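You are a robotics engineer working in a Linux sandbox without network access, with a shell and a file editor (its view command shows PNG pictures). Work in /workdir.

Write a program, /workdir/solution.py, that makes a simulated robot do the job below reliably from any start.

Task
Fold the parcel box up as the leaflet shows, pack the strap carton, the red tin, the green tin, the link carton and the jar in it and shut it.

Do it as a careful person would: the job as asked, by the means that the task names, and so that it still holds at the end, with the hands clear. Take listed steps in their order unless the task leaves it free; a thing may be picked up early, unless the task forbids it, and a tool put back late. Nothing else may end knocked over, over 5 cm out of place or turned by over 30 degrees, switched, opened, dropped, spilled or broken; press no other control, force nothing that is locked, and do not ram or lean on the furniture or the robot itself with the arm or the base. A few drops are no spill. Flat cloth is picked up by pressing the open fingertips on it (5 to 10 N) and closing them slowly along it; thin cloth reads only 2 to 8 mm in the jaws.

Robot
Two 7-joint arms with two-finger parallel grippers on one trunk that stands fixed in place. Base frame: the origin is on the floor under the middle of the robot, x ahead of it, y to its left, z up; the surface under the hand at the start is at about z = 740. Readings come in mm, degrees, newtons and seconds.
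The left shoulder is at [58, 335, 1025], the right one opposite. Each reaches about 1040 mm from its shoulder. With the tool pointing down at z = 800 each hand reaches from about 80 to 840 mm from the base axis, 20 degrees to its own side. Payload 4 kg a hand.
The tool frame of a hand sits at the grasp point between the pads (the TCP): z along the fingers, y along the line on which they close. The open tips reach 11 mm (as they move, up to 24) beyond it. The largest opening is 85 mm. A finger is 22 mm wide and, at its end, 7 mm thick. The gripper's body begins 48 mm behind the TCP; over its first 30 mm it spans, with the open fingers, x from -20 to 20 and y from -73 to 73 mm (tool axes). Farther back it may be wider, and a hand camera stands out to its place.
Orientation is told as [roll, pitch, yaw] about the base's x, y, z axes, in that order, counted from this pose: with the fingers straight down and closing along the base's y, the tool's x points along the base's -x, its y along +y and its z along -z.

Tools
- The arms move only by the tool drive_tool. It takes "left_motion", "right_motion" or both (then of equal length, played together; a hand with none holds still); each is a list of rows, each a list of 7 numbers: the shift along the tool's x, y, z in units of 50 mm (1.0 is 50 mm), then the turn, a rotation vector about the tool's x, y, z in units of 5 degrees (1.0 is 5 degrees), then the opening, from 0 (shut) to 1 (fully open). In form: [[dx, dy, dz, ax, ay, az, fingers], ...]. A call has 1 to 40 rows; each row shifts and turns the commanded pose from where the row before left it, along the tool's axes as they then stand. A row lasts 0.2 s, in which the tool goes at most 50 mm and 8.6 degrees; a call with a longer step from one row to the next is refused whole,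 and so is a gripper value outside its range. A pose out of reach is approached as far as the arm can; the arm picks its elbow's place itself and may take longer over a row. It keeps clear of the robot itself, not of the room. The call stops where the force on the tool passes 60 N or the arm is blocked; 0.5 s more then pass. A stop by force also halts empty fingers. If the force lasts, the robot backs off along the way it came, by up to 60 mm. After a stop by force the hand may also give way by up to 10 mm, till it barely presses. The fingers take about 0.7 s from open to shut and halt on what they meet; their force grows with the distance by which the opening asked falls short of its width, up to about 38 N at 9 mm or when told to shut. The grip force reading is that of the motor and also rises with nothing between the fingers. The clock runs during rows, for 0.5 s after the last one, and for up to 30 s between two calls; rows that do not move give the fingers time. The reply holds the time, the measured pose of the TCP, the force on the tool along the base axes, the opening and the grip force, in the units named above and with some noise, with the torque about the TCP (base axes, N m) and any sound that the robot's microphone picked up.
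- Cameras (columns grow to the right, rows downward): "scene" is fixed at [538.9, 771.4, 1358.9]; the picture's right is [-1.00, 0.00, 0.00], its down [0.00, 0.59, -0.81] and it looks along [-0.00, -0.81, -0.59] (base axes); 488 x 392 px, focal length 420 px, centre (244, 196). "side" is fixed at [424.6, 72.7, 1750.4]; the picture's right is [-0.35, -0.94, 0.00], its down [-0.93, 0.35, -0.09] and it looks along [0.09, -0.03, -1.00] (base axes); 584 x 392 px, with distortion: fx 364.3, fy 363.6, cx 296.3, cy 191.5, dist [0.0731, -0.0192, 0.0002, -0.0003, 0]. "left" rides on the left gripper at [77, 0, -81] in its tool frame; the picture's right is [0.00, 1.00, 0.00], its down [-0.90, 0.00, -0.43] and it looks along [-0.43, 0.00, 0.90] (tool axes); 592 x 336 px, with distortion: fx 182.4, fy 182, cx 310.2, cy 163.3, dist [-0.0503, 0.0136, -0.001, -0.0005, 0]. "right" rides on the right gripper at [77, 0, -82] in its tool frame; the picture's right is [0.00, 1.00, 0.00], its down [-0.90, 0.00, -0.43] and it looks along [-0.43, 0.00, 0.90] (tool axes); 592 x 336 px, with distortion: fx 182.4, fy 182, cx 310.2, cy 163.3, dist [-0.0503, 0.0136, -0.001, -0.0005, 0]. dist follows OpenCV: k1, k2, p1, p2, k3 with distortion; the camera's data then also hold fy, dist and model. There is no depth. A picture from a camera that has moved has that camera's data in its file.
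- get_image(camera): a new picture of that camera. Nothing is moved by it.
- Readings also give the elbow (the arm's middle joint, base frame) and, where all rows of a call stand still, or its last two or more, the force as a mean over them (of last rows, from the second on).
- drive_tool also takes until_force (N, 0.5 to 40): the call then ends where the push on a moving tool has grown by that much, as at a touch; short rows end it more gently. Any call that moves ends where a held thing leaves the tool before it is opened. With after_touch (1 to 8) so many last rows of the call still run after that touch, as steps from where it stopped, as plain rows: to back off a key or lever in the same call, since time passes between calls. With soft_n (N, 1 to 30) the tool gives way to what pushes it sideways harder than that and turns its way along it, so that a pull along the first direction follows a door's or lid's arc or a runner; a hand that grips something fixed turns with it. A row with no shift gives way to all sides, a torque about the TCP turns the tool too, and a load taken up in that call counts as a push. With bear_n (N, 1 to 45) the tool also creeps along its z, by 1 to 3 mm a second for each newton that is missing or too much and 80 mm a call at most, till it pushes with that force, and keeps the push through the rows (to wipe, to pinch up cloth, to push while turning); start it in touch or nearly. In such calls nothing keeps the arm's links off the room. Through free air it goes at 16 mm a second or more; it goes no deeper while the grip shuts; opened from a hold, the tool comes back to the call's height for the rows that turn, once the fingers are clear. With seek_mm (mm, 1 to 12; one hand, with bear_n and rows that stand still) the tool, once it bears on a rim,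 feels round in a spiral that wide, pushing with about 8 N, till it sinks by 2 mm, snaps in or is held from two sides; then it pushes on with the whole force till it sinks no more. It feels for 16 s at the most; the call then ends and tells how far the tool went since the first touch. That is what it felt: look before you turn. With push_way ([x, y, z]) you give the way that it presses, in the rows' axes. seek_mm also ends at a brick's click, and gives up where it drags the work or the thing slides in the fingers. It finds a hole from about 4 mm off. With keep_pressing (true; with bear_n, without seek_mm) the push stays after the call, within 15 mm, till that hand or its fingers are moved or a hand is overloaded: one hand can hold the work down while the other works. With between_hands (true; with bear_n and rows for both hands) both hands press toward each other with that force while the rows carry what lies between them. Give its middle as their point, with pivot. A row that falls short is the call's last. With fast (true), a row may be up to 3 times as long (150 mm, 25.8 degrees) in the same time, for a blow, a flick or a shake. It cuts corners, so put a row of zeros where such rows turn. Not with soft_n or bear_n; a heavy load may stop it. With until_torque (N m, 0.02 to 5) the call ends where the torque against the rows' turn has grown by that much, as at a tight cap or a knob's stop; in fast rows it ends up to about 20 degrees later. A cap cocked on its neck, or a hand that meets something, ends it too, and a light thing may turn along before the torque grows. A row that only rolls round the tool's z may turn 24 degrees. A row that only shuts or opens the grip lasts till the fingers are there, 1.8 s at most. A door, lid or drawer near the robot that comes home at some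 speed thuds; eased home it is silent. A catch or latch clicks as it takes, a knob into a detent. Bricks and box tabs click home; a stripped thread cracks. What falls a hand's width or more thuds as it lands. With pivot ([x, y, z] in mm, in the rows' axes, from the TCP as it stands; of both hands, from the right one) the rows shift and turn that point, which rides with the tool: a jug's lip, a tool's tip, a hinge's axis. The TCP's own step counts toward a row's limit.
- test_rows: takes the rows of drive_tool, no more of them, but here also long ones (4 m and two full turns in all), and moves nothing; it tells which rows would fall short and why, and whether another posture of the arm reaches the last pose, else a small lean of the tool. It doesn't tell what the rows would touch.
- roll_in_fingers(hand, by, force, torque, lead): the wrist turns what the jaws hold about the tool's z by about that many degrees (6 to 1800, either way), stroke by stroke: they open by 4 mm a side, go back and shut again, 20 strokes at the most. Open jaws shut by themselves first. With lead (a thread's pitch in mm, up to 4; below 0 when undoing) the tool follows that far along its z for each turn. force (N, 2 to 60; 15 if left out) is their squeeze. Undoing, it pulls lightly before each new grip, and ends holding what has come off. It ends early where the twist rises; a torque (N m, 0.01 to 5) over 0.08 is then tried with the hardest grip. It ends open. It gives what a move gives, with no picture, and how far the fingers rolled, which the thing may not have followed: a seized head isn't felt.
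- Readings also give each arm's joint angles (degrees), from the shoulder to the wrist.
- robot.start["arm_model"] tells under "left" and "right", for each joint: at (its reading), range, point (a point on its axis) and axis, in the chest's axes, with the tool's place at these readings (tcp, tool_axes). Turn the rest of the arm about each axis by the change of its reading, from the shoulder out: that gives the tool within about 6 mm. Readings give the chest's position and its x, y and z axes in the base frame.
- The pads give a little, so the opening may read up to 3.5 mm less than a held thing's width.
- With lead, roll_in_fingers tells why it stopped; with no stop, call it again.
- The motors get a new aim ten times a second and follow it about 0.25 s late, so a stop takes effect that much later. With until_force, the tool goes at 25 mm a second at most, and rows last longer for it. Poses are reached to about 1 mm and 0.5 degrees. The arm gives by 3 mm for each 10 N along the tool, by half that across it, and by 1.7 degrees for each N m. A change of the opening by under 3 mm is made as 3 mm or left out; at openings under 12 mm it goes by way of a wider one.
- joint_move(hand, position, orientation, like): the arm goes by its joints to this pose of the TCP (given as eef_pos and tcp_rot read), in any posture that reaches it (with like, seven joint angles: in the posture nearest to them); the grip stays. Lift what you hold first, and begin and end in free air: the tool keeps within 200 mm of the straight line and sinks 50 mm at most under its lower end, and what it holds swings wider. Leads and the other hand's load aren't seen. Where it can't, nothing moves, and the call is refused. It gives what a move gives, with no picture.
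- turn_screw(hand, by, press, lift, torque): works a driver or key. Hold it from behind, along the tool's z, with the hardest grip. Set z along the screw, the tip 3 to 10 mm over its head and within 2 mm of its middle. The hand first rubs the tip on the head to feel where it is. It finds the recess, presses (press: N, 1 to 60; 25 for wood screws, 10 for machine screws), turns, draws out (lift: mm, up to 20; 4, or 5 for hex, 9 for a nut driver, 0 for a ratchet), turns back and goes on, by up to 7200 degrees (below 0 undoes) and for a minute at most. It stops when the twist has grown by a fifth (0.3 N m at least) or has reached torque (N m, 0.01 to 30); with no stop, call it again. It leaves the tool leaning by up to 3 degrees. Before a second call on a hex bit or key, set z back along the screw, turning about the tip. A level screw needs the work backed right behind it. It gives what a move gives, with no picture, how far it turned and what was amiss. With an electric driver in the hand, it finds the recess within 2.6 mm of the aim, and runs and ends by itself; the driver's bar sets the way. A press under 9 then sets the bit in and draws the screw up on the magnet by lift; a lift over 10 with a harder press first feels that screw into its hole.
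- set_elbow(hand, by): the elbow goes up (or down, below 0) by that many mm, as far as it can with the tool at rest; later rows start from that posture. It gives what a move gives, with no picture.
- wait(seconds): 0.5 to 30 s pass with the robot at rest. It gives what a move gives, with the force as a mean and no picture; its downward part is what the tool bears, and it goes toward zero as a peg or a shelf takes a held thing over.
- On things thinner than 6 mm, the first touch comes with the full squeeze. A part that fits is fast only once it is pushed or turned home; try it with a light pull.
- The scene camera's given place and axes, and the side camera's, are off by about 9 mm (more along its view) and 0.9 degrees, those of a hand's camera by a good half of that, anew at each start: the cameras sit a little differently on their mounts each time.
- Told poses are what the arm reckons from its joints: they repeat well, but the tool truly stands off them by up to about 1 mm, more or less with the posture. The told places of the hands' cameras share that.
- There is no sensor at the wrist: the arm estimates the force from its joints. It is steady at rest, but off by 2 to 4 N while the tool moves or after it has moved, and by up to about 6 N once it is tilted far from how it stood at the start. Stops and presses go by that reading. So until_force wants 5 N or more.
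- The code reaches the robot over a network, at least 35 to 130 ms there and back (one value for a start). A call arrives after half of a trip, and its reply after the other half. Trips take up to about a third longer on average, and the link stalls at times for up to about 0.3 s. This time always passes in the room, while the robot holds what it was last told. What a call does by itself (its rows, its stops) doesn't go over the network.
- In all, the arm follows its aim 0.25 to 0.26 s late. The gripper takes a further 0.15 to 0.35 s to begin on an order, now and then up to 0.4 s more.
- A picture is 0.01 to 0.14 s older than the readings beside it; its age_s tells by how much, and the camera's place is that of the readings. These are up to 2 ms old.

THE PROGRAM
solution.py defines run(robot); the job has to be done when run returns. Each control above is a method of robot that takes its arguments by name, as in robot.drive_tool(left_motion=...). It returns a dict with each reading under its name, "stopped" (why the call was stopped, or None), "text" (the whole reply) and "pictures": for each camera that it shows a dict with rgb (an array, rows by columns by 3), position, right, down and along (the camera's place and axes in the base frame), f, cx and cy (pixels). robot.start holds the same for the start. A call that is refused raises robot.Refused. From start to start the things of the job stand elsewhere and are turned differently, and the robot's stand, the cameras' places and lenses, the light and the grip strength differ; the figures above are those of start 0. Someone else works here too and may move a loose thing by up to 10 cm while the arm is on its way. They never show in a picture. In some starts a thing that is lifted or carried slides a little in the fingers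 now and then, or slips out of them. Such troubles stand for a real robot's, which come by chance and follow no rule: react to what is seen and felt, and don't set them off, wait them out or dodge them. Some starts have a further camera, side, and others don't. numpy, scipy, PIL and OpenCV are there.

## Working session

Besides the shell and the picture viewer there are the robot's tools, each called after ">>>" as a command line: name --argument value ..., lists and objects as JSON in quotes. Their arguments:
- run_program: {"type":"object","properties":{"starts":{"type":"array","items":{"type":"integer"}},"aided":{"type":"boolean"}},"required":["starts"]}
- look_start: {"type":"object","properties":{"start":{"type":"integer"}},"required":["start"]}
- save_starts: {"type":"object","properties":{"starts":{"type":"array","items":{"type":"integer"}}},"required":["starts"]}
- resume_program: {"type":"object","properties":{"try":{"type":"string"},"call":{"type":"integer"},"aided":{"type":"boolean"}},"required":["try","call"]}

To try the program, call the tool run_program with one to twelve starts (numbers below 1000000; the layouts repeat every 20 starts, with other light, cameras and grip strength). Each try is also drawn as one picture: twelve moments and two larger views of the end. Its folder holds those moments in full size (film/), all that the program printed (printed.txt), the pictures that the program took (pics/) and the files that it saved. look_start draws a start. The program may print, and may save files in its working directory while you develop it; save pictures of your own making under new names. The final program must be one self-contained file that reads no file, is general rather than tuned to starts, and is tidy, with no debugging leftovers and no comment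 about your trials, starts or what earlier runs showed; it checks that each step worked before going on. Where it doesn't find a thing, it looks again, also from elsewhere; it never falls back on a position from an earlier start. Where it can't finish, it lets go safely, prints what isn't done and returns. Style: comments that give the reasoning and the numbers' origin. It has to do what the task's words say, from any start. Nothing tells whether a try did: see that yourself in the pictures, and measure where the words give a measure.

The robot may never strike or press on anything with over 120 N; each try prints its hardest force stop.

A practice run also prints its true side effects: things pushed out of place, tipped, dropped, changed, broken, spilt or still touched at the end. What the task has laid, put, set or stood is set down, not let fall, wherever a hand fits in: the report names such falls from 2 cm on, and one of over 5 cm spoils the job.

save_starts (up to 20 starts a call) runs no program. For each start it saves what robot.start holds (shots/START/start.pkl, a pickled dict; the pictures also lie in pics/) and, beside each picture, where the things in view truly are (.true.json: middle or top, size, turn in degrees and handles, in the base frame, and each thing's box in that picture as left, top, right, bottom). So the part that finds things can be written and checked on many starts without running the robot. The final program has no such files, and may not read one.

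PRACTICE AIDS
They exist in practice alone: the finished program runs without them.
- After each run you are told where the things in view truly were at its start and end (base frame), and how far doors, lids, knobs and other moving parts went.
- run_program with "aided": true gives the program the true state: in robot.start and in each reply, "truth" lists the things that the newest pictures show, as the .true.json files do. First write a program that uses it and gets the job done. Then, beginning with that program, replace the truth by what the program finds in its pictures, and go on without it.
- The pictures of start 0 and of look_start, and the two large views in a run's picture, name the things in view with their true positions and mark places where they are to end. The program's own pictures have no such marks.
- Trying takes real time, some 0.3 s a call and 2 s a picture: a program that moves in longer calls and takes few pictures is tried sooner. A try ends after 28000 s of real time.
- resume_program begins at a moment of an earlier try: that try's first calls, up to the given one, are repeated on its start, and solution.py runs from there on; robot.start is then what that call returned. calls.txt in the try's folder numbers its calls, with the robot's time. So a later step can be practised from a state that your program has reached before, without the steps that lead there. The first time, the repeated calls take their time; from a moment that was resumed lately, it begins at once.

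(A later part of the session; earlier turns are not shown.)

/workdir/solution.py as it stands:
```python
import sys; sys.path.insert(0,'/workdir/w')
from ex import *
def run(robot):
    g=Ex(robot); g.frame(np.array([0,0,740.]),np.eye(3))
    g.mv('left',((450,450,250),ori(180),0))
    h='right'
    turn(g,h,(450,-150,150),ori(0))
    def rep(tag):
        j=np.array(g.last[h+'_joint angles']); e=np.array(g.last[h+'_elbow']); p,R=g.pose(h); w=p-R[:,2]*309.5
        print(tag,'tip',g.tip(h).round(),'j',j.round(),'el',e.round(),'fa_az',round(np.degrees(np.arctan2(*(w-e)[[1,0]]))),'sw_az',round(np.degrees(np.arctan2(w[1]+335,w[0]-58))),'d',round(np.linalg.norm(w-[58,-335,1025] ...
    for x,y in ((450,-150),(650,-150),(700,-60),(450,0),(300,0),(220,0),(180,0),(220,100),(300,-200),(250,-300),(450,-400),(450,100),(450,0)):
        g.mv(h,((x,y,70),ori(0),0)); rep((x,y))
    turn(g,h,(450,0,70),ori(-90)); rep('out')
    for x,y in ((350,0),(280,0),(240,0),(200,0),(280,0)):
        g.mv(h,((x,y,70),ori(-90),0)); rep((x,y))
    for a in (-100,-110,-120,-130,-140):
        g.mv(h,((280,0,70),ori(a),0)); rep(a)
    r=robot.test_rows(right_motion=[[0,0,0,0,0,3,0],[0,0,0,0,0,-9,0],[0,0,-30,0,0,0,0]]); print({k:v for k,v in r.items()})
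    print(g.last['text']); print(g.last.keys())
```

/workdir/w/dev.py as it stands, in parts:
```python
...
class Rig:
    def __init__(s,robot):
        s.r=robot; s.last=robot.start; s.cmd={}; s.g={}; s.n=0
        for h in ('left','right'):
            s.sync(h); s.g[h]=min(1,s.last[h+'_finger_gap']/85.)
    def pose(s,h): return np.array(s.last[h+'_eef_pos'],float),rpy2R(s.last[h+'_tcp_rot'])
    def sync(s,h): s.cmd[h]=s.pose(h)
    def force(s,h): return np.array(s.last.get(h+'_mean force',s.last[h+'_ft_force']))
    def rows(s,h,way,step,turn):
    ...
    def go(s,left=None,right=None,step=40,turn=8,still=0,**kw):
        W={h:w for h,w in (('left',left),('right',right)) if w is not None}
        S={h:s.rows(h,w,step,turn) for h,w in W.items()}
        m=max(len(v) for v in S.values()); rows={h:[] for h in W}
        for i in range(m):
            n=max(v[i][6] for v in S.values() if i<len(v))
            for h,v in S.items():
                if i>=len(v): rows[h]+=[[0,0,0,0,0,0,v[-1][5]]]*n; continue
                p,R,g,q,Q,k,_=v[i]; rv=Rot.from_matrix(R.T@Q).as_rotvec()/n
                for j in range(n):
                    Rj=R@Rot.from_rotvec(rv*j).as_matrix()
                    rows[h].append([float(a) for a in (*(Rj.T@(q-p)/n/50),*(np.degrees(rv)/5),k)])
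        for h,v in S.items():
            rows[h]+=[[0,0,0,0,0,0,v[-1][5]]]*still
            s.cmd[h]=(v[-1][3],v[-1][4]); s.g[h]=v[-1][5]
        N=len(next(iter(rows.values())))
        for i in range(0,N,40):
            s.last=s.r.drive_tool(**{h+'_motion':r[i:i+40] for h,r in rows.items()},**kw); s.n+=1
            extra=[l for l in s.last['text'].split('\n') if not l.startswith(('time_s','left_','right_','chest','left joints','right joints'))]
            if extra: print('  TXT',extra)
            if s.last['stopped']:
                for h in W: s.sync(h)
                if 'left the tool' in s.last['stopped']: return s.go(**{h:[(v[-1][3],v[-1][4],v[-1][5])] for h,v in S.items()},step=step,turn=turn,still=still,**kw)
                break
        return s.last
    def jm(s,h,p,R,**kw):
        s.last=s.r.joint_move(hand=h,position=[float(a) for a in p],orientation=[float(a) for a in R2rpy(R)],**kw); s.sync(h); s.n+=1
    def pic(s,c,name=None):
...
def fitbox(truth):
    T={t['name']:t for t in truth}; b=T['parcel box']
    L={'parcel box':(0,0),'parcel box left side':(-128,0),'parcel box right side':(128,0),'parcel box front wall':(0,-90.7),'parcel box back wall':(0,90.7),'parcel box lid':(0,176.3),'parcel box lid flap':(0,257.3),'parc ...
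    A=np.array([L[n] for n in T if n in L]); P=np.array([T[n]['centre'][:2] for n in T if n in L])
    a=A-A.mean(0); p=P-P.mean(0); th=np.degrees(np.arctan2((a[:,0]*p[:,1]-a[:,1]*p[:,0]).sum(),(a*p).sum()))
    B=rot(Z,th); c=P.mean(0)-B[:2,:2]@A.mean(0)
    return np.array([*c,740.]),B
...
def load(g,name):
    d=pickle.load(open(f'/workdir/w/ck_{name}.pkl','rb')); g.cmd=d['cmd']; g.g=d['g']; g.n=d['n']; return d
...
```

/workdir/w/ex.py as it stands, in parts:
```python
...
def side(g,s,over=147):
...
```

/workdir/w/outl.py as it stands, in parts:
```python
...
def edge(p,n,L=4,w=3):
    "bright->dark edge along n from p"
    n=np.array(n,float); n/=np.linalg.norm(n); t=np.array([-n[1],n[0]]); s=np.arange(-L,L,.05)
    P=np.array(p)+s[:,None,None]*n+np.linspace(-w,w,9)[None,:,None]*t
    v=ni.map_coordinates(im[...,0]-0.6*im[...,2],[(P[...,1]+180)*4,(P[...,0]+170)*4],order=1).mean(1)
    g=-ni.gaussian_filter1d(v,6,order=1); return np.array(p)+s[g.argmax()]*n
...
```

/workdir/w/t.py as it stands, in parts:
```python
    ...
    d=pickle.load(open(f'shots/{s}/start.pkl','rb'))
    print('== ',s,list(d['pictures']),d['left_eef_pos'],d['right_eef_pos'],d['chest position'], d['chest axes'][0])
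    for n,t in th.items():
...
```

View /workdir/w/b.png

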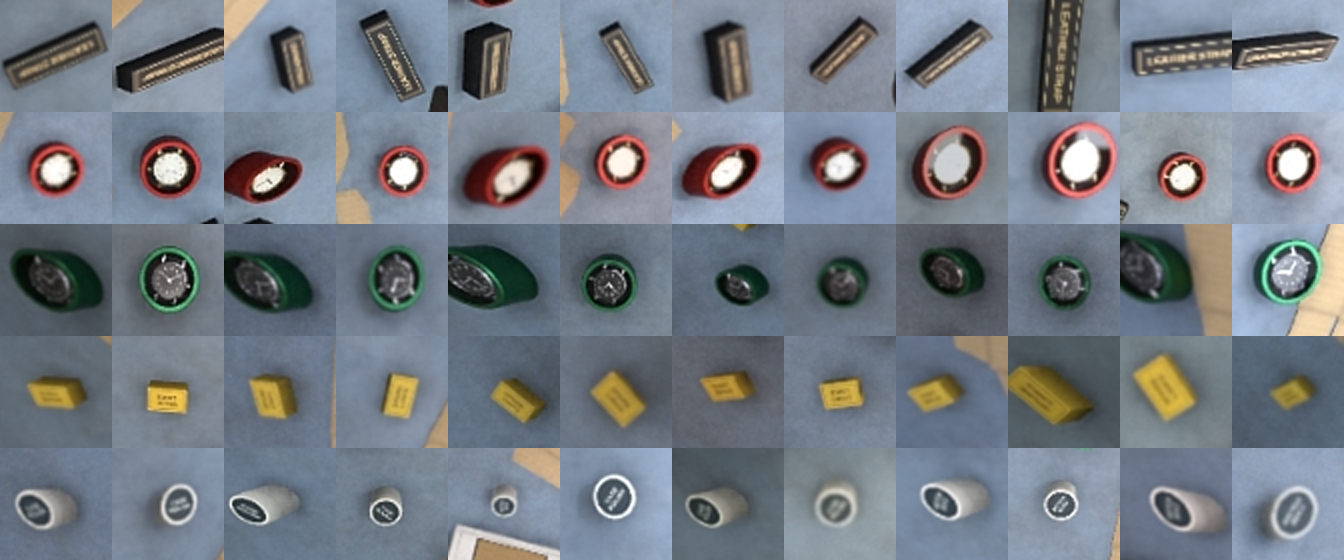

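```bash
mkdir -p /workdir/w/p && cd /workdir/w/p && cat > a_model.py <<'E'
"""Fold the parcel box, pack the five things and shut the lid.

One hand holds the light card down while the other bends a panel with its shut fingertips.
The hand cameras are calibrated on the flat blank; after that a model of the card, fitted to
its outline against the table, tells where the box is and how far each crease stands.
Units: mm, degrees, newtons.
"""
import cv2
import numpy as np
from scipy.ndimage import map_coordinates
from scipy.spatial.transform import Rotation

X, Y, Z = np.eye(3)
HANDS = ("left", "right")
OTHER = {"left": "right", "right": "left"}
SIGN = {"left": 1, "right": -1}          # the sign of y on a hand's own side


class Hitch(Exception):
    """A step did not go as it should."""


def sind(a):
    return np.sin(np.radians(a))


def cosd(a):
    return np.cos(np.radians(a))


def wrap(a):
    return (a + 180.0) % 360.0 - 180.0


def heading(v):
    return float(np.degrees(np.arctan2(v[1], v[0])))


def level(a):
    """The horizontal unit vector of a heading."""
    return np.array([cosd(a), sind(a), 0.0])


def turned(axis, a):
    return Rotation.from_rotvec(np.radians(a) * np.asarray(axis, float)).as_matrix()


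# ---------------------------------------------------------------------------------------------
# The card. Box frame: origin under the middle of the base, x along the long side, y toward the
# lid. The figures are the blank's cutting pattern, as measured in hand camera pictures.
# ---------------------------------------------------------------------------------------------
CARD = 3.0                               # thickness; the creases lie at half of it
WALL = 43.0                              # from crease to edge or crease, for all four walls
SIDE_X, EAR_Y, BASE_Y = 106.5, 65.7, 69.0
WING_X, FLAP_Y, TUCK = 102.0, 240.0, 35.0    # TUCK: the depth of the wings and the flap
LID = FLAP_Y - BASE_Y - WALL
FRONT_EDGE = -159.7


def _pattern():
    """name: (parent, a point of its crease, the way from the crease to its edge, outline)."""
    def whole(half):
        return half + [(-x, y) for x, y in half[::-1]]
    cut = {
        "base": (None, (0, 0), (0, 1), whole([(SIDE_X, -BASE_Y), (SIDE_X, BASE_Y)])),
        "front": ("base", (0, -BASE_Y), (0, -1), whole([(108, -112), (108, -BASE_Y)])),
        "top": ("front", (0, -112), (0, -1), whole([(104, -119), (104, -112)])),
        "inner": ("top", (0, -119), (0, -1), whole([(100.7, FRONT_EDGE), (103.7, -119)])),
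        "back": ("base", (0, BASE_Y), (0, 1), whole([(SIDE_X, BASE_Y), (SIDE_X, 112)])),
        "lid": ("back", (0, 112), (0, 1), whole([(WING_X, 112), (WING_X, FLAP_Y)])),
        "flap": ("lid", (0, FLAP_Y), (0, 1), whole([(96.5, FLAP_Y), (85.5, 275.3)])),
    }
    for s in (-1, 1):
        for name, parent, crease, way, outline in (
            ("side", "base", (SIDE_X, 0), (1, 0), [(SIDE_X, -66), (149.5, -66), (149.5, 66), (SIDE_X, 66)]),
            ("front ear", ("side", s), (0, -EAR_Y), (0, -1),
             [(110, -66), (147.7, -66), (147.7, -100.5), (138, -120.8), (110, -120.8)]),
            ("back ear", ("side", s), (0, EAR_Y), (0, 1),
             [(110, 66), (147.7, 66), (147.7, 97), (137.5, 116.5), (110, 116.5)]),
            ("wing", "lid", (WING_X, 0), (1, 0),
             [(WING_X, 119), (108, 120.2), (113.8, 123.4), (123.3, 132.8), (130.5, 143.5), (137, 158),
              (137, 221), (WING_X, 235)]),
            ("tab", "inner", (0, 0), (0, -1), [(41, FRONT_EDGE), (76, FRONT_EDGE), (76, -162.7), (41, -162.7)]),
        ):
            cut[name, s] = (parent, (s * crease[0], crease[1]), (s * way[0], way[1]),
                            [(s * x, y) for x, y in outline])
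    return cut


PATTERN = _pattern()


def _rim():
    """Points every 5 mm along all outlines: their panel, place and the edge's direction."""
    panel, place, along = [], [], []
    for i, (_, _, _, outline) in enumerate(PATTERN.values()):
        for a, b in zip(np.array(outline, float), np.roll(outline, -1, 0)):
            length = np.linalg.norm(b - a)
            for t in np.arange(3.5, length - 3, 5.0):
                panel.append(i)
                place.append([*(a + (b - a) * t / length), 0])
                along.append([*(b - a) / length, 0])
    return np.array(panel), np.array(place), np.array(along)


RIM_PANEL, RIM_PLACE, RIM_ALONG = _rim()


class Box:
    """Where the card lies, and the angle of each crease (0 is flat, 90 is square)."""

    def __init__(self, origin, yaw, angles=()):
        self.origin, self.yaw, self.angles = np.array(origin, float), float(yaw), dict(angles)

    def but(self, angles=(), shift=(0, 0), turn=0.0):
        return Box(self.origin + [*shift[:2], 0], self.yaw + turn, {**self.angles, **dict(angles)})

    def world(self, point):
        return self.origin + np.asarray(point, float) @ turned(Z, self.yaw).T

    def local(self, point):
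        return (np.asarray(point, float) - self.origin) @ turned(Z, self.yaw)

    def panels(self):
        """For each panel the turn and shift that take its flat place to its true one."""
        placed = {None: (turned(Z, self.yaw), self.origin)}
        for name, (parent, crease, way, _) in PATTERN.items():
            R, t = placed[parent]
            if self.angles.get(name):
                fold = turned((way[1], -way[0], 0), self.angles[name])
                pivot = np.array([*crease, CARD / 2])
                R, t = R @ fold, t + R @ (pivot - fold @ pivot)
            placed[name] = (R, t)
        return [placed[name] for name in PATTERN]

    def solids(self):
        """The corners of each panel, on both of its faces."""
        return [np.array([(x, y, z) for x, y in outline for z in (0, CARD)]) @ R.T + t
                for (R, t), (_, _, _, outline) in zip(self.panels(), PATTERN.values())]

    def carry(self, panel, flat, shift=1):
        """Points of the flat blank, each on its panel, in the base frame (directions: shift=0)."""
        R, t = (np.array(part) for part in zip(*self.panels()))
        return np.einsum("nij,nj->ni", R[panel], flat) + shift * t[panel]
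E
cat > b_vision.py <<'E'


# ---------------------------------------------------------------------------------------------
# Pictures. Everything is compared on the table's plane: a picture is laid onto it, and a model
# is cast onto it from the camera's place like a shadow.
# ---------------------------------------------------------------------------------------------
class Grid:
    """A square of cells on the table; rows run along x and columns along y."""

    def __init__(self, centre, half, cell):
        self.cell, self.size = cell, int(2 * half / cell) + 1
        self.corner = np.array([centre[0] - half, centre[1] - half])
        self.z = centre[2]

    def points(self):
        steps = np.arange(self.size) * self.cell
        x, y = np.meshgrid(self.corner[0] + steps, self.corner[1] + steps, indexing="ij")
        return np.stack([x, y, np.full_like(x, self.z)], -1)

    def place(self, row, column):
        return np.array([*(self.corner + self.cell * np.array([row, column])), self.z])

    def read(self, layer, points, outside=0.0):
        index = (np.asarray(points)[..., :2] - self.corner) / self.cell
        return map_coordinates(layer, np.moveaxis(index, -1, 0), order=1, cval=outside, output=float)

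    def draw(self, shapes):
        """The union of the convex hulls of sets of points."""
        layer = np.zeros((self.size, self.size), np.uint8)
        for shape in shapes:
            corners = np.round((shape[:, 1::-1] - self.corner[::-1]) * 16 / self.cell).astype(np.int32)
            cv2.fillConvexPoly(layer, cv2.convexHull(corners), 1, shift=4)
        return layer


def cast(points, eye, z):
    """Where the rays from the eye through the points meet the plane at height z."""
    rays = points - eye
    return eye + rays * ((z - eye[2]) / np.minimum(rays[..., 2:], -1.0))


def peak(values, low, high):
    """The commonest value between two bounds."""
    counts, edges = np.histogram(values, np.arange(low, high, 0.02))
    return edges[np.argmax(np.convolve(counts, [1, 2, 3, 2, 1], "same"))] + 0.01


class View:
    """A picture and its camera. mount: how the camera truly sits, as a shift and a turn."""

    def __init__(self, picture, table, mount=None):
        self.told = np.array(picture["position"], float)
        self.told_axes = np.array([picture[k] for k in ("right", "down", "along")], float).T
        self.focal = np.array([picture["f"], picture.get("fy", picture["f"])], float)
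        self.centre = np.array([picture["cx"], picture["cy"]], float)
        self.dist = np.array(picture.get("dist", np.zeros(5)), float)
        self.table, self.mount = table, np.zeros(6) if mount is None else mount
        # Colours as log ratios: a colour cast then only shifts them, and shade hardly does.
        red, green, blue = np.moveaxis(np.log(cv2.GaussianBlur(
            np.asarray(picture["rgb"], np.float32), (0, 0), 0.6) + 6), -1, 0)
        self.light = (red + green + blue) / 3
        warmth, tint = red - blue, green - (red + blue) / 2
        lit = self.light > np.log(45)
        # The table is the large blue area, and the card is 0.6 to 1.1 warmer than that.
        cool = peak(warmth[lit], -1.2, 0.06)
        on_table = lit & (np.abs(warmth - cool) < 0.08)
        span = peak(warmth[lit] - cool, 0.55, 1.3) if np.mean(warmth[lit] > cool + 0.55) > 0.03 else 0.68
        self.warmth = (warmth - cool) / span        # table 0, white and grey about 0.4, card 1
        self.tint = (tint - np.median(tint[on_table])) / span
        self.light -= np.median(self.light[on_table])

    def camera(self, mount=None):
        mount = self.mount if mount is None else mount
        return self.told + self.told_axes @ mount[:3], self.told_axes @ turned(mount[3:], 1.0)

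    @property
    def eye(self):
        return self.camera()[0]

    def pixels(self, points):
        eye, axes = self.camera()
        ray = (points - eye) @ axes
        x, y = np.moveaxis(ray[..., :2] / np.maximum(ray[..., 2:], 1e-3), -1, 0)
        k1, k2, p1, p2, k3 = self.dist
        r = np.minimum(x * x + y * y, 5.0)          # the lens formula holds only about the picture
        gain = 1 + r * (k1 + r * (k2 + r * k3))
        bent = np.stack([x * gain + 2 * p1 * x * y + p2 * (r + 2 * x * x),
                         y * gain + p1 * (r + 2 * y * y) + 2 * p2 * x * y], -1)
        return np.clip(bent * self.focal + self.centre, -1e4, 1e4)

    def colours(self, points):
        """Warmth, tint and light at points of the room; NaN outside the picture."""
        uv = self.pixels(points).astype(np.float32)
        return [cv2.remap(layer.astype(np.float32), uv[..., 0], uv[..., 1], cv2.INTER_LINEAR,
                          borderValue=np.nan) for layer in (self.warmth, self.tint, self.light)]

    def kinds(self, points):
        """Two masks: where card shows, and where bare table does. Dark things are neither."""
        warmth, tint, light = self.colours(points)
        card = (warmth > 0.68) & (warmth < 2.1) & (np.abs(tint) < 0.3) & (light > -1.1)
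        bare = (warmth < 0.24) & (np.abs(tint) < 0.14) & (light > -0.8) & (light < 0.6)
        return card, bare

    def evidence(self, grid):
        card, bare = self.kinds(grid.points())
        return card.astype(np.float32) - bare

    def shadow(self, solids, grid):
        eye = self.eye
        return grid.draw([cast(solid, eye, grid.z) for solid in solids])


def search(views, box, yaws, half):
    """The best place for the box's outline within a square, over a list of turns."""
    area, best = Grid(box.origin, half + 320, 4.0), (-np.inf, box)
    stamp = Grid(box.origin, 320, 4.0)
    seen = [view.evidence(area) for view in views]
    for turn in yaws:
        solids = box.but(turn=turn).solids()
        score = 0
        for view, evidence in zip(views, seen):
            inside = view.shadow(solids, stamp)
            # Card inside the outline counts, and so does bare table in a band around it.
            band = cv2.dilate(inside, np.ones((9, 9), np.uint8))
            score = score + cv2.matchTemplate(evidence, 2.0 * inside.astype(np.float32) - band, cv2.TM_CCORR)
        cell = np.unravel_index(np.argmax(score), score.shape)
        if score[cell] > best[0]:
            best = (score[cell], box.but(shift=np.array(cell) * 4.0 - half, turn=turn))
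    return best[1]


def scan(views, box, name, angles):
    """The box with that angle of one crease which explains the pictures best."""
    grid = Grid(box.world((0, 55, 0)), 330, 1.5)
    seen = [view.evidence(grid) for view in views]
    tries = [box.but({name: float(a)}) for a in angles]
    scores = [sum((evidence * view.shadow(solids, grid)).sum() for view, evidence in zip(views, seen))
              for solids in (option.solids() for option in tries)]
    return tries[int(np.argmax(scores))]


def edge_matches(view, box):
    """Pairs the box's outline with the card's edge in a picture.

    Gives the panels and flat places of the outline's points, the outward normals, the rays (in
    the camera's axes) on which the edge was seen, the size of a pixel there, and how many points
    had a clear view but no edge.
    """
    eye, axes = view.camera()
    grid = Grid(box.world((0, 55, 0)), 400, 1.0)
    inside = view.shadow(box.solids(), grid)
    low, high = (cast(box.carry(RIM_PANEL, RIM_PLACE + Z * z), eye, grid.z) for z in (0, CARD))
    along = cast(box.carry(RIM_PANEL, RIM_PLACE + RIM_ALONG), eye, grid.z) - low
    normal = np.cross(along, Z) / np.maximum(np.linalg.norm(along, axis=1, keepdims=True), 1e-6)
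    normal *= np.where(grid.read(inside, low + 5 * normal) > grid.read(inside, low - 5 * normal), -1, 1)[:, None]
    upper = np.sum((high - low) * normal, 1) > 0
    point = np.where(upper[:, None], high, low)
    keep = np.linalg.norm(along, axis=1) > 0.5
    for offset, wanted in ((-8, 1), (-3, 1), (2, 0), (5, 0), (9, 0)):
        keep &= np.abs(grid.read(inside, point + offset * normal) - wanted) < 0.3
    pixel = 1 / np.maximum(np.linalg.norm(view.pixels(point + normal) - view.pixels(point), axis=1), 1e-3)
    index = np.flatnonzero(keep & (pixel < 4))
    if not len(index):
        return None
    offsets = np.linspace(-10, 10, 41)
    across = point[index, None] + offsets[:, None] * normal[index, None]
    card, bare = view.kinds(across)
    warmth = np.nan_to_num(view.colours(across)[0])
    found = card[:, :4].all(1) & bare[:, -4:].all(1) & ((card | bare).sum(1) > 41 - 8 * pixel[index] - 3)
    missed = int(np.sum(card.all(1) | bare.all(1)))
    step = np.clip(np.argmax(warmth < 0.5, 1), 1, None)
    before, after = (warmth[np.arange(len(index)), k] for k in (step - 1, step))
    offset = offsets[step - 1] + 0.5 * (before - 0.5) / np.maximum(before - after, 1e-6)
    index, offset = index[found], offset[found]
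    rays = (point[index] + offset[:, None] * normal[index] - eye) @ axes
    flat = RIM_PLACE[index] + Z * CARD * upper[index, None]
    return RIM_PANEL[index], flat, normal[index], rays, pixel[index], missed


def fit(views, box, slack=(), calibrate=False):
    """Fits the box's outline to the card's edges. Gives the box and the share of edge that agrees.

    slack names the creases that may move, each with how far (a standard deviation). With
    calibrate the views' mounts are fitted too, in place.
    """
    slack = dict(slack)
    mounts = list({id(view.mount): view.mount for view in views}.values()) if calibrate else []
    # The mounts are told to about 5 mm and 0.5 degrees.
    spread = np.array([30, 30, 10, *slack.values(), *[5, 5, 5, 0.5, 0.5, 0.5] * len(mounts)], float)
    guess = np.concatenate([np.zeros(3 + len(slack)), *mounts])

    def unpack(v):
        angles = {name: box.angles.get(name, 0) + d for name, d in zip(slack, v[3:])}
        return box.but(angles, v[:2], v[2]), dict(zip(map(id, mounts), v[3 + len(slack):].reshape(-1, 6)))

    def errors(v, pairs):
        model, sits = unpack(v)
        parts = []
        for view, (panel, flat, normal, rays, pixel, _) in pairs:
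            eye, axes = view.camera(sits.get(id(view.mount)))
            gap = cast(eye + rays @ axes.T, eye, view.table) - cast(model.carry(panel, flat), eye, view.table)
            parts.append(np.sum(gap * normal, 1) / pixel)
        return np.concatenate(parts)

    for width in (3.0, 1.5, 0.8, 0.6):              # pixels; errors beyond it count less and less
        pairs = [(view, match) for view in views if (match := edge_matches(view, unpack(guess)[0]))]
        if sum(len(match[0]) for _, match in pairs) < 30:
            return box, 0.0
        for _ in range(2):
            error = errors(guess, pairs)
            slope = np.stack([(errors(guess + 0.01 * d, pairs) - error) / 0.01 for d in np.eye(len(guess))], 1)
            weighted = slope.T / (1 + (error / width) ** 2)
            guess = guess - np.linalg.solve(weighted @ slope + np.diag(spread ** -2), weighted @ error + guess / spread ** 2)
        for mount in mounts:
            mount[:] = unpack(guess)[1][id(mount)]
    error = errors(guess, pairs)
    return unpack(guess)[0], np.sum(np.abs(error) < 1.5) / (len(error) + sum(match[5] for _, match in pairs))
E
cat > c_rig.py <<'E'


# ---------------------------------------------------------------------------------------------
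# The arms.
# ---------------------------------------------------------------------------------------------
DOWN = np.diag([-1.0, 1.0, -1.0])        # the tool's axes at roll, pitch and yaw 0
STROKE = 85.3                            # the jaws' largest opening
CAMERA_OUT, CAMERA_UP = 77.0, 105.0      # the hand camera, from the shut fingertips
WRIST = 309.5                            # from the TCP back to the wrist, by the arm model
NEAREST, FARTHEST = 262.0, 712.0         # shoulder to wrist; the elbow's ends are at 243 and 735


def tip_length(gap):
    """How far the fingertips lie beyond the TCP: they swing on links, from 24 mm shut to 11 open."""
    return 24.1 - 0.535 * (65.9 - np.sqrt(66.6 ** 2 - (9.6 + gap / 2) ** 2))


class Pose:
    """A hand by the middle of its fingertips, the heading of its camera, its lean and its gap.

    lean is a horizontal vector: the way in which the tool's top leans, and by how many degrees.
    """

    def __init__(self, tip, camera, lean=(0, 0, 0), gap=0.0):
        self.tip, self.camera, self.gap = np.array(tip, float), float(camera), float(gap)
        self.lean = np.array([lean[0], lean[1], 0.0])
        self.axes = turned(np.cross(Z, self.lean), 1.0) @ turned(Z, camera + 180) @ DOWN
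        self.tcp = self.tip - self.axes[:, 2] * tip_length(self.gap)

    @classmethod
    def of(cls, tcp, axes, gap):
        up = -axes[:, 2]
        lean = level(heading(up)) * np.degrees(np.arccos(np.clip(up[2], -1, 1)))
        camera = heading(turned(np.cross(Z, lean), -1.0) @ axes[:, 0])
        return cls(tcp - up * tip_length(gap), camera, lean, gap)

    def but(self, shift=(0, 0, 0), z=None, **changes):
        tip = self.tip + shift
        if z is not None:
            tip[2] = z
        return Pose(**{"tip": tip, "camera": self.camera, "lean": self.lean, "gap": self.gap, **changes})

    @property
    def wrist(self):
        return self.tcp - self.axes[:, 2] * WRIST


class Rig:
    """Turns way points into rows. It keeps the commanded poses, since rows count from those."""

    def __init__(self, robot):
        self.robot, self.last, self.heard = robot, robot.start, ""
        chest, axes = np.array(self.last["chest position"]), np.array(self.last["chest axes"])
        self.shoulder = {h: chest + np.array(self.last["arm_model"][h]["point"][1]) @ axes for h in HANDS}
        self.aim = {h: self.pose(h, min(self.gap(h), STROKE)) for h in HANDS}

    def gap(self, hand):
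        return max(float(self.last[hand + "_finger_gap"]), 0.0)

    def pose(self, hand, gap=None):
        """The measured pose, with the tips where they are at the given gap (else the one asked)."""
        axes = Rotation.from_euler("xyz", self.last[hand + "_tcp_rot"], degrees=True).as_matrix() @ DOWN
        return Pose.of(np.array(self.last[hand + "_eef_pos"], float), axes, self.aim[hand].gap if gap is None else gap)

    def force(self, hand):
        return np.array(self.last.get(hand + "_mean force", self.last[hand + "_ft_force"]), float)

    def span(self, hand, pose):
        return float(np.linalg.norm(pose.wrist - self.shoulder[hand]))

    def wait(self, seconds):
        self.last = self.robot.wait(seconds=seconds)

    def drive(self, ways, step=40.0, still=0, **options):
        """Takes each hand through its way points, in rows of at most step mm and 8 degrees.

        A stop or a pose out of reach raises Hitch, except for a stop that the options ask for.
        """
        rows, ends = {h: [] for h in ways}, {h: [] for h in ways}
        now = {h: self.aim[h] for h in ways}
        for goals in zip(*ways.values()):
            goals = dict(zip(ways, goals))
            turns = {h: Rotation.from_matrix(now[h].axes.T @ goals[h].axes).as_rotvec(degrees=True) for h in ways}
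            count = max(int(max(np.linalg.norm(goals[h].tcp - now[h].tcp) / step, np.linalg.norm(turns[h]) / 8)) + 1
                        for h in ways)
            for h in ways:
                for k in range(count):
                    axes = now[h].axes @ turned(turns[h], k / count)
                    shift = (goals[h].tcp - now[h].tcp) @ axes / count
                    rows[h].append([*map(float, shift / 50), *map(float, turns[h] / count / 5),
                                    float(np.clip(goals[h].gap / STROKE, 0, 1))])
            now = goals
        for h in ways:
            rows[h] += [[0.0] * 6 + rows[h][-1][6:]] * still
        for first in range(0, len(rows[h]), 40):
            part = {h: rows[h][first:first + 40] for h in ways}
            self.last = self.robot.drive_tool(**{h + "_motion": part[h] for h in ways}, **options)
            self.heard += str(self.last.get("heard", ""))
            trouble = self.last["stopped"] or ("out of reach" in self.last["text"] and "a pose is out of reach")
            if trouble:
                # The robot then counts on from where the hand is.
                for h in ways:
                    self.aim[h] = self.pose(h, part[h][-1][6] * STROKE)
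                if "until_force" in options and self.last["stopped"]:
                    return
                raise Hitch(trouble)
        self.aim.update(now)

    def move(self, hand, *way, **options):
        self.drive({hand: way}, **options)

    def free_move(self, hand, *way, **options):
        """A move of an empty hand. The robot may halt it once, taking what it touched for a load."""
        try:
            self.move(hand, *way, **options)
        except Hitch as hitch:
            if "left the tool" not in str(hitch):
                raise
            self.move(hand, *way, **options)

    def route(self, hand, goal, height):
        """Way points up to a height, then over to above the goal.

        The wrist's roll ends where the camera would face the arm's own elbow, so the hand turns
        the way round that doesn't pass there.
        """
        start = self.aim[hand]
        roll = -SIGN[hand] * self.last[hand + "_joint angles"][6]
        arm = [heading(pose.wrist - self.shoulder[hand]) - 8 * SIGN[hand] for pose in (start, goal)]
        first = arm[0] + roll + wrap(start.camera - arm[0] - roll)
        last = arm[1] + wrap(goal.camera - arm[1])
        start, goal = start.but(z=max(start.tip[2], height)), goal.but(z=max(goal.tip[2], height))
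        count = int(abs(last - first) / 60) + 1
        return [start] + [Pose(start.tip + (goal.tip - start.tip) * t, first + (last - first) * t,
                               start.lean + (goal.lean - start.lean) * t, goal.gap)
                          for t in np.arange(1, count + 1) / count]
E
cd .. && cat > build.py <<'E'
import glob,sys
src=''.join(open(f).read() for f in sorted(glob.glob('/workdir/w/p/*.py')))
open('/workdir/w/sol.py','w').write(src)
if len(sys.argv)>1: open('/workdir/solution.py','w').write(src)
E
python3 build.py; cat > t4.py <<'E'
import pickle,json,glob,time,numpy as np
from sol import *
import dev
np.set_printoptions(precision=1,suppress=True)
print([round(tip_length(g),1) for g in (0,21,42,64,85.3)])
for n in range(20):
    d=pickle.load(open(f'/workdir/shots/{n}/start.pkl','rb')); T={}
    for f in glob.glob(f'/workdir/shots/{n}/pics/*.true.json'):
        j=json.load(open(f)); T.update({t['name']:t for t in (j if isinstance(j,list) else j['things'])})
    c,B=dev.fitbox(list(T.values())); t=time.time()
    V=[View(p,740.) for p in d['pictures'].values()]
    b=search(V,Box((520,0,740),0),np.arange(0,360,5),300)
    print(n,len(V),(b.origin-c)[:2],round(wrap(b.yaw-heading(B[:,0])),1),round(time.time()-t,1),end=' | ')
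E
python3 t4.py
```

```text
[np.float64(24.1), np.float64(22.8), np.float64(20.5), np.float64(16.7), np.float64(10.9)]
0 4 [ 3.8 -0.7] -0.5 0.9 | 1 4 [ 1.4 -2.2] 2.0 1.0 | 2 4 [-4.9 -6.8] -1.4 0.9 | 3 4 [6.5 6.9] 0.4 0.8 | 4 4 [-0.6 -1.2] -1.1 0.8 | 5 4 [-8.2 -5.8] -3.0 0.8 | 6 4 [ 1.1 -3. ] 1.0 0.8 | 7 4 [ 2.6 -0.8] -2.7 0.9 | 8 4 [1.2 0.6] -0.0 1.0 | 9 4 [-2.   1.7] 2.2 0.8 | 10 4 [-2.6  2. ] -0.1 0.8 | 11 4 [-3.2 10. ] -2.2 0.8 | 12 4 [-4.   0.7] -1.7 0.8 | 13 4 [  5.1 -11.4] 1.2 0.8 | 14 4 [ 1.9 -6.2] 2.3 0.8 | 15 4 [ 2.7 -8.5] 0.5 0.8 | 16 4 [-8. -1.] 2.6 0.8 | 17 4 [-4.   1.5] -1.3 0.8 | 18 4 [-5.3  0.1] -0.6 0.8 | 19 4 [-2.9 -2.3] -0.6 0.8 | 
```

```bash
cd /workdir/w/p && cat > d_job.py <<'E'


# ---------------------------------------------------------------------------------------------
# The job.
# ---------------------------------------------------------------------------------------------
TABLE = 740.0                            # as the task tells it; a touch refines it
TRIES = 3


class Frame:
    """The box's axes as one hand sees them: x may be mirrored so that +x is that hand's side."""

    def __init__(self, box, side):
        self.box, self.side = box, side
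        self.hand = "left" if side * sind(box.yaw) > 0 else "right"
        self.other = OTHER[self.hand]

    def way(self, angle):
        """The heading in the base frame of a heading in this one."""
        return self.box.yaw + (angle if self.side > 0 else 180 - angle)

    def point(self, x, y, z=0.0):
        return self.box.world((self.side * x, y, z))

    def local(self, point):
        return self.box.local(point) * [self.side, 1, 1]

    def pose(self, x, y, z, camera, leans=(), gap=0.0):
        """leans: pairs of degrees and the heading toward which the tool's top leans."""
        lean = sum((tilt * level(self.way(toward)) for tilt, toward in leans), np.zeros(3))
        return Pose(self.point(x, y, z), self.way(camera), lean, gap)


class Eyes:
    """Finds the box and keeps track of it."""

    def __init__(self, rig):
        self.rig, self.table = rig, TABLE
        self.mounts = {h: np.zeros(6) for h in HANDS}
        self.box, self.ceiling = None, 110.0

    def travel(self, hand, goal, height=0.0):
        """Through free air to a pose, above all that stands on the table."""
        way = self.rig.route(hand, goal, self.table + max(height, self.ceiling))
        self.rig.free_move(hand, *way, goal)

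    def park(self, hand):
        self.travel(hand, Pose((330, 470 * SIGN[hand], self.table + 230), 0))

    def picture(self, hand):
        return View(self.rig.robot.get_image(camera=hand)["pictures"][hand], self.table, self.mounts[hand])

    def look(self, hand, spot, camera, height=300.0):
        """A picture with the camera about above a spot, or as near to that as the arm gets."""
        pose = Pose(np.array([*spot[:2], self.table + height - CAMERA_UP])
                    + level(camera) * (0.12 * height - CAMERA_OUT), camera)
        outward = level(heading(pose.tip - self.rig.shoulder[hand]))
        while self.rig.span(hand, pose) > FARTHEST:
            pose = pose.but(-5 * outward)
        while self.rig.span(hand, pose) < NEAREST + 30:
            pose = pose.but(5 * outward)
        self.travel(hand, pose)
        self.rig.move(hand, pose, still=1)           # a picture may be 0.14 s old
        return self.picture(hand)

    def survey(self):
        """Finds the flat blank, feels for the table and calibrates both hand cameras."""
        views = [View(picture, TABLE) for picture in self.rig.last["pictures"].values()]
        self.box = search(views, Box((520, 0, TABLE), 0), np.arange(0, 360, 5), 300)
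        near = "left" if self.box.origin[1] > 0 else "right"
        self.park(OTHER[near])
        above = Pose(self.box.world((0, 0, 30)), 0)
        self.travel(near, above)
        self.rig.move(near, above.but(-Z * 55), step=5, until_force=12)
        self.table = self.box.origin[2] = self.rig.pose(near).tip[2] - CARD
        views = []
        for hand in (near, OTHER[near]):
            self.park(OTHER[hand]) if hand != near else None
            middle = self.box.world((0, 55, 0))
            for camera, height in ((0, 330), (-100 * SIGN[hand], 240), (175 * -SIGN[hand], 330), (80 * SIGN[hand], 280)):
                views.append(self.look(hand, middle, camera, height))
        self.box, share = fit(views, search(views, self.box, np.arange(-6, 7, 2), 40), calibrate=True)
        return views, share
E
cd ..; python3 build.py; cat > dv.py <<'E'
"dev wrapper: records pictures and truth"
import sys,pickle,os,numpy as np
sys.path.insert(0,'/workdir/w')
import sol, dev
from sol import *
np.set_printoptions(precision=1,suppress=True,linewidth=200)
class Spy:
    def __init__(s,robot): s.r=robot; s.start=robot.start; s.Refused=robot.Refused; s.n=0; s.pics=[]; s.T={}; s.note(robot.start)
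    def note(s,r):
        for t in r.get('truth',[]): s.T[t['name']]=t
    def __getattr__(s,k):
        f=getattr(s.r,k)
        def g(**kw):
            s.n+=1; r=f(**kw)
            if k=='get_image':
                s.note(r); s.pics.append(dict(r['pictures'][kw['camera']],cam=kw['camera'],truth=r.get('truth'),n=s.n))
            return r
        return g
    def dump(s): pickle.dump(s.pics,open('pics.pkl','wb'))
E
cat > /workdir/solution.py <<'E'
import sys; sys.path.insert(0,'/workdir/w')
from dv import *
def run(robot):
    r=Spy(robot); e=Eyes(Rig(r)); c,B=dev.fitbox(list(r.T.values()))
    views,share=e.survey(); r.dump()
    print('table',round(e.table,2),'share',round(share,2),'err',(e.box.origin-c)[:2],round(wrap(e.box.yaw-heading(B[:,0])),2),e.mounts)
    for v in views:
        b,s=fit([v],e.box); print((b.origin-e.box.origin)[:2],round(b.yaw-e.box.yaw,2),round(s,2),end=' | ')
E
```

```text
(no output)
```

>>> run_program --starts '[12,7]' --aided true

```text
start 12: the program ran to its end; ended at 64 s after 28 calls; force stops 0; side effects: none; picture: runs/040_start12/film.png
truly, at the start (base frame, mm): parcel box middle [468.0, -69.0, 741.0], turned -103.0 degrees; strap carton middle [521.0, 269.0, 749.0], turned -131.0 degrees; parcel box inside top [470.0, -69.0, 743.0], turned -103.0 degrees; red tin middle [356.0, 176.0, 752.0], turned 164.0 degrees; green tin middle [452.0, -285.0, 752.0], turned -26.0 degrees; link carton middle [545.0, -327.0, 749.0], turned 117.0 degrees; jar middle [733.0, -258.0, 754.0], turned 27.0 degrees; parcel box right back ear middle [526.0, -214.0, 741.0], turned to 0.0 degrees (shut 90.0, open 0.0); parcel box right side middle [439.0, -193.0, 741.0], turned to 0.0 degrees (shut 90.0, open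 0.0); parcel box right front ear middle [348.0, -172.0, 741.0], turned to -0.0 degrees (shut 90.0, open 0.0); parcel box right lid wing middle [615.0, -225.0, 741.0], turned to 0.0 degrees (shut 90.0, open 0.0); parcel box left front ear middle [407.0, 77.0, 741.0], turned to -0.0 degrees (shut 90.0, open 0.0); parcel box left side middle [498.0, 56.0, 741.0], turned to 0.0 degrees (shut 90.0, open 0.0); parcel box back wall middle [556.0, -90.0, 741.0], turned to -0.0 degrees (shut 90.0, open 0.0); parcel box left back ear middle [585.0, 35.0, 741.0], turned to 0.0 degrees (shut 90.0, open 0.0); parcel box lid middle [640.0, -109.0, 741.0], turned to -0.0 degrees (shut 90.0, open 0.0)
truly, at the end (base frame, mm): parcel box middle [468.0, -69.0, 741.0], turned -103.0 degrees; strap carton middle [521.0, 269.0, 749.0], turned -131.0 degrees; parcel box inside top [470.0, -69.0, 743.0], turned -103.0 degrees; red tin middle [356.0, 176.0, 752.0], turned 164.0 degrees; green tin middle [452.0, -285.0, 752.0], turned -26.0 degrees; link carton middle [545.0, -327.0, 749.0], turned 117.0 degrees; jar middle [733.0, -258.0, 754.0], turned 27.0 degrees; parcel box back wall middle [556.0, -90.0, 741.0], turned to 0.0 degrees (shut 90.0, open 0.0); parcel box right back ear middle [526.0, -214.0, 742.0], turned to 0.0 degrees (shut 90.0, open 0.0); parcel box right side middle [439.0, -193.0, 742.0], turned to 0.0 degrees (shut 90.0, open 0.0); parcel box lid middle [640.0, -109.0, 741.0], turned to -0.0 degrees (shut 90.0, open 0.0); parcel box right lid wing middle [615.0, -225.0, 741.0], turned to 0.0 degrees (shut 90.0, open 0.0); parcel box front wall middle [380.0, -48.0, 742.0], turned to 0.0 degrees (shut 90.0, open 0.0); parcel box right front ear middle [348.0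, -172.0, 742.0], turned to 0.0 degrees (shut 90.0, open 0.0); parcel box wall top middle [356.0, -42.0, 742.0], turned to -0.0 degrees (shut 90.0, open 0.0); parcel box left back ear middle [585.0, 35.0, 742.0], turned to 0.0 degrees (shut 90.0, open 0.0)
truly, parts that move: parcel box right back ear turns from 90 (shut) to 0 (open) degrees: 0 at the start, 0 to 0 on the way, 0 at the end; parcel box right side turns from 90 (shut) to 0 (open) degrees: 0 at the start, 0 to 0 on the way, 0 at the end; parcel box right front ear turns from 90 (shut) to 0 (open) degrees: -0 at the start, -0 to -0 on the way, 0 at the end; parcel box right lid wing turns from 90 (shut) to 0 (open) degrees: 0 at the start, 0 to 0 on the way, 0 at the end; parcel box left front ear turns from 90 (shut) to 0 (open) degrees: -0 at the start, -0 to -0 on the way, 0 at the end; parcel box left side turns from 90 (shut) to 0 (open) degrees: 0 at the start, 0 to 0 on the way, 0 at the end; parcel box back wall turns from 90 (shut) to 0 (open) degrees: -0 at the start, -0 to -0 on the way, 0 at the end; parcel box left back ear turns from 90 (shut) to 0 (open) degrees: 0 at the start, 0 to 0 on the way, 0 at the end
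table 739.8 share 0.7 err [-0.7  0.1] -0.19 {'left': array([-1. ,  0.8,  2.5, -0.3,  0.5,  0.1]), 'right': array([-3. ,  0.6,  6.2,  0.4, -0. ,  0.3])}
[-0.2  0.1] 0.01 1.0 | [0. 0.] 0.0 0.0 | [-0.3  0.1] -0.01 1.0 | [0. 0.] 0.0 0.0 | [ 0.  -0.1] -0.0 1.0 | [ 0.1 -0. ] -0.0 1.0 | [ 0. -0.] 0.0 1.0 | [0. 0.] 0.0 0.0 |

start 7: the program ran to its end; ended at 63 s after 28 calls; force stops 0; side effects: none; picture: runs/040_start7/film.png
truly, at the start (base frame, mm): parcel box middle [565.0, -55.0, 741.0], turned 83.0 degrees; strap carton middle [576.0, 240.0, 749.0], turned 97.0 degrees; parcel box inside top [564.0, -55.0, 743.0], turned 83.0 degrees; red tin middle [447.0, 220.0, 752.0], turned -68.0 degrees; green tin middle [468.0, -247.0, 752.0], turned 31.0 degrees; link carton middle [745.0, -194.0, 749.0], turned 52.0 degrees; jar middle [549.0, -268.0, 754.0], turned -35.0 degrees; parcel box right back ear middle [492.0, 83.0, 741.0], turned to 0.0 degrees (shut 90.0, open 0.0); parcel box right side middle [582.0, 72.0, 741.0], turned to 0.0 degrees (shut 90.0, open 0.0); parcel box right lid wing middle [403.0, 85.0, 741.0], turned to 0.0 degrees (shut 90.0, open 0.0); parcel box left back ear middle [460.0, -171.0, 741.0], turned to 0.0 degrees (shut 90.0, open 0.0); parcel box left side middle [549.0, -182.0, 741.0], turned to 0.0 degrees (shut 90.0, open 0.0); parcel box right front ear middle [674.0, 60.0, 741.0], turned to -0.0 degrees (shut 90.0, open 0.0); parcel box back wall middle [475.0, -44.0, 741.0], turned to -0.0 degrees (shut 90.0, open 0.0); parcel box left lid wing middle [373.0, -150.0, 741.0], turned to 0.0 degrees (shut 90.0, open 0.0); parcel box left front ear middle [641.0, -194.0, 741.0], turned to -0.0 degrees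 (shut 90.0, open 0.0)
truly, at the end (base frame, mm): parcel box middle [565.0, -55.0, 741.0], turned 83.0 degrees; strap carton middle [576.0, 240.0, 749.0], turned 97.0 degrees; parcel box inside top [564.0, -55.0, 743.0], turned 83.0 degrees; red tin middle [447.0, 220.0, 752.0], turned -68.0 degrees; green tin middle [468.0, -247.0, 752.0], turned 31.0 degrees; link carton middle [745.0, -194.0, 749.0], turned 52.0 degrees; jar middle [549.0, -268.0, 754.0], turned -35.0 degrees; parcel box back wall middle [475.0, -44.0, 741.0], turned to 0.0 degrees (shut 90.0, open 0.0); parcel box left back ear middle [460.0, -171.0, 742.0], turned to 0.0 degrees (shut 90.0, open 0.0); parcel box left side middle [549.0, -182.0, 742.0], turned to 0.0 degrees (shut 90.0, open 0.0); parcel box lid middle [391.0, -33.0, 741.0], turned to -0.0 degrees (shut 90.0, open 0.0); parcel box left lid wing middle [373.0, -150.0, 741.0], turned to 0.0 degrees (shut 90.0, open 0.0); parcel box front wall middle [655.0, -67.0, 742.0], turned to 0.0 degrees (shut 90.0, open 0.0); parcel box left front ear middle [641.0, -194.0, 742.0], turned to 0.0 degrees (shut 90.0, open 0.0); parcel box right back ear middle [492.0, 83.0, 742.0], turned to 0.0 degrees (shut 90.0, open 0.0); parcel box wall top middle [680.0, -70.0, 742.0], turned to -0.0 degrees (shut 90.0, open 0.0)
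truly, parts that move: parcel box right back ear turns from 90 (shut) to 0 (open) degrees: 0 at the start, 0 to 0 on the way, 0 at the end; parcel box right side turns from 90 (shut) to 0 (open) degrees: 0 at the start, 0 to 0 on the way, 0 at the end; parcel box right lid wing turns from 90 (shut) to 0 (open) degrees: 0 at the start, 0 to 0 on the way, 0 at the end; parcel box left back ear turns from 90 (shut) to 0 (open) degrees: 0 at the start, 0 to 0 on the way, 0 at the end; parcel box left side turns from 90 (shut) to 0 (open) degrees: 0 at the start, 0 to 0 on the way, 0 at the end; parcel box right front ear turns from 90 (shut) to 0 (open) degrees: -0 at the start, -0 to -0 on the way, 0 at the end; parcel box back wall turns from 90 (shut) to 0 (open) degrees: -0 at the start, -0 to -0 on the way, 0 at the end; parcel box left lid wing turns from 90 (shut) to 0 (open) degrees: 0 at the start, 0 to 0 on the way, 0 at the end
table 738.7 share 1.0 err [-0.4 -0.5] -0.15 {'left': array([-4.1,  3.7,  6.7,  0.2, -0.4, -0.3]), 'right': array([ 3. ,  7. , -5.7,  0.2,  0.3,  0.1])}
[-0.2 -0.3] -0.03 0.99 | [-0.  -0.4] 0.18 1.0 | [-0.2 -0.5] -0.02 1.0 | [-0.3 -0.4] 0.0 0.99 | [0.4 0.6] -0.05 0.99 | [0.  0.2] -0.08 1.0 | [0.2 0.4] -0.05 1.0 | [0.3 0.5] 0.1 0.99 |
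```

```bash
cd /workdir/w; cat > show.py <<'E'
"show.py run idx... : pictures with card/bare classes"
import sys,glob,pickle
from sol import *
d=sorted(glob.glob(f'/workdir/runs/{sys.argv[1]}*'))[-1]; P=pickle.load(open(d+'/pics.pkl','rb'))
T=[]
for i in map(int,sys.argv[2:]):
    p=P[i]; v=View(p,740.); w,t,l=v.warmth,v.tint,v.light
    im=np.asarray(p['rgb']).copy(); r=np.log(im[...,0]+6.)-np.log(im[...,2]+6.); a=np.polyfit(w.ravel(),r.ravel(),1); print(i,p['cam'],'cool,span',a[::-1].round(2))
    k=np.stack([np.clip(w,0,1.5)*170,np.clip(t*2+.5,0,1)*255,np.clip(1-w,0,1)*255],-1).astype(np.uint8)
    T.append(np.vstack([im,k]))
cv2.imwrite('/workdir/w/a.png',cv2.resize(np.hstack(T),None,fx=.7,fy=.7,interpolation=cv2.INTER_AREA)[...,::-1])
E
python3 show.py 040_start12 0 1 3 7
```

```text
0 right cool,span [-0.61  0.63]
1 right cool,span [0.01 0.69]
3 right cool,span [0.01 0.69]
7 left cool,span [0.01 0.68]
```

View /workdir/w/a.png

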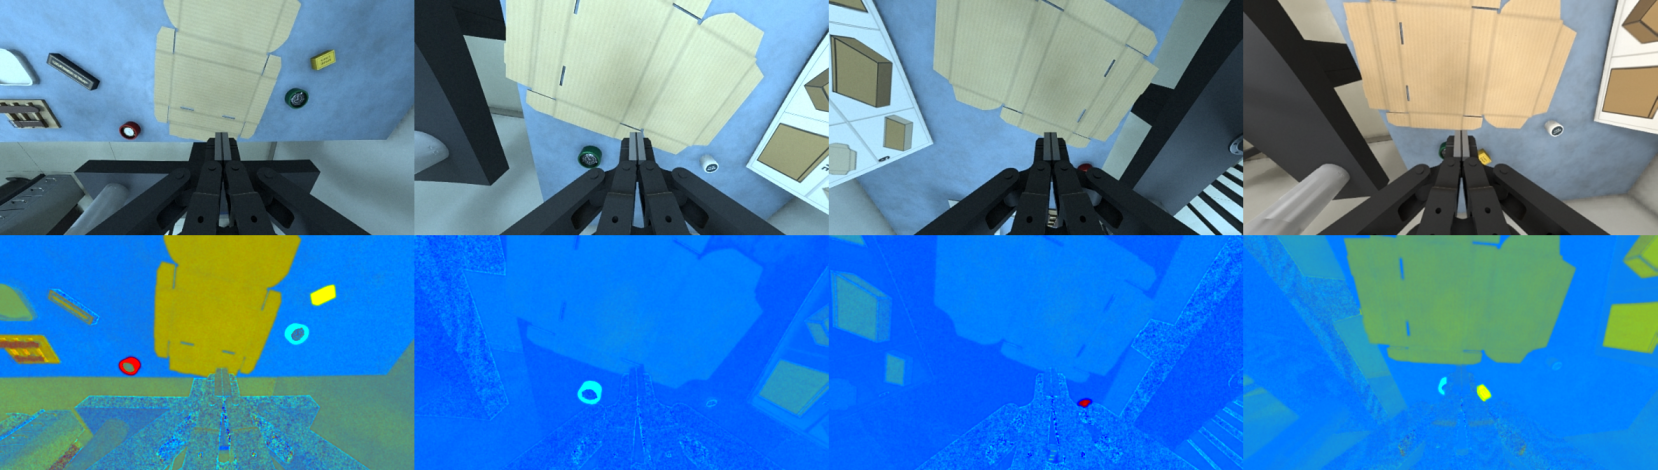

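```bash
cd /workdir/w; python3 - <<'E'
s=open('p/b_vision.py').read()
s=s.replace("""        # The table is the large blue area, and the card is 0.6 to 1.1 warmer than that.
        cool = peak(warmth[lit], -1.2, 0.06)
""","""        # The table is the bluest large area, and the card is 0.6 to 1.1 warmer than that.
        bluest = np.percentile(warmth[lit], 2)
        cool = peak(warmth[lit], bluest - 0.05, bluest + 0.2)
""")
s=s.replace("peak(warmth[lit] - cool, 0.55, 1.3) if np.mean(warmth[lit] > cool + 0.55)","peak(warmth[lit] - cool, 0.52, 1.3) if np.mean(warmth[lit] > cool + 0.52)")
open('p/b_vision.py','w').write(s)
s=open('p/d_job.py').read()
s=s.replace("0.12 * height","0.25 * height")
open('p/d_job.py','w').write(s)
E
python3 build.py; python3 t4.py | cut -c1-900; python3 - <<'E'
import sys,pickle; sys.path.insert(0,'/workdir/w')
from sol import *
for d in ('040_start12','040_start7'):
  for p in pickle.load(open(f'/workdir/runs/{d}/pics.pkl','rb')):
    v=View(p,740.); im=np.asarray(p['rgb']); r=np.log(im[...,0]+6.)-np.log(im[...,2]+6.); print(np.polyfit(v.warmth.ravel(),r.ravel(),1)[::-1].round(2),end=' ')
E
```

```text
[np.float64(24.1), np.float64(22.8), np.float64(20.5), np.float64(16.7), np.float64(10.9)]
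0 4 [ 3.8 -0.7] -0.5 0.8 | 1 4 [ 1.4 -2.2] 2.0 0.7 | 2 4 [-4.9 -6.8] -1.4 0.7 | 3 4 [6.5 6.9] 0.4 0.7 | 4 4 [-0.6 -1.2] -1.1 0.7 | 5 4 [-4.2 -5.8] -3.0 0.7 | 6 4 [ 1.1 -3. ] 1.0 0.7 | 7 4 [ 2.6 -0.8] -2.7 0.8 | 8 4 [1.2 0.6] -0.0 0.7 | 9 4 [-2.   1.7] 2.2 0.7 | 10 4 [ 1.4 -2. ] -0.1 0.7 | 11 4 [ 0.8 10. ] -2.2 0.8 | 12 4 [-0.   0.7] -1.7 0.8 | 13 4 [  5.1 -11.4] 1.2 0.8 | 14 4 [ 1.9 -6.2] 2.3 0.8 | 15 4 [ 2.7 -8.5] 0.5 0.7 | 16 4 [-8. -1.] 2.6 0.7 | 17 4 [-4.   1.5] -1.3 0.8 | 18 4 [-5.3  0.1] -0.6 0.7 | 19 4 [-2.9 -2.3] -0.6 0.7 | 
[-0.6   0.62] [-0.61  0.62] [-0.6   0.61] [-0.61  0.62] [-0.22  0.61] [-0.21  0.61] [-0.22  0.63] [-0.22  0.61] [-0.22  0.6 ] [-0.21  0.59] [-0.22  0.62] [-0.21  0.59] [-0.26  0.61] [-0.25  0.61] [-0.26  0.61] [-0.26  0.61] 
```

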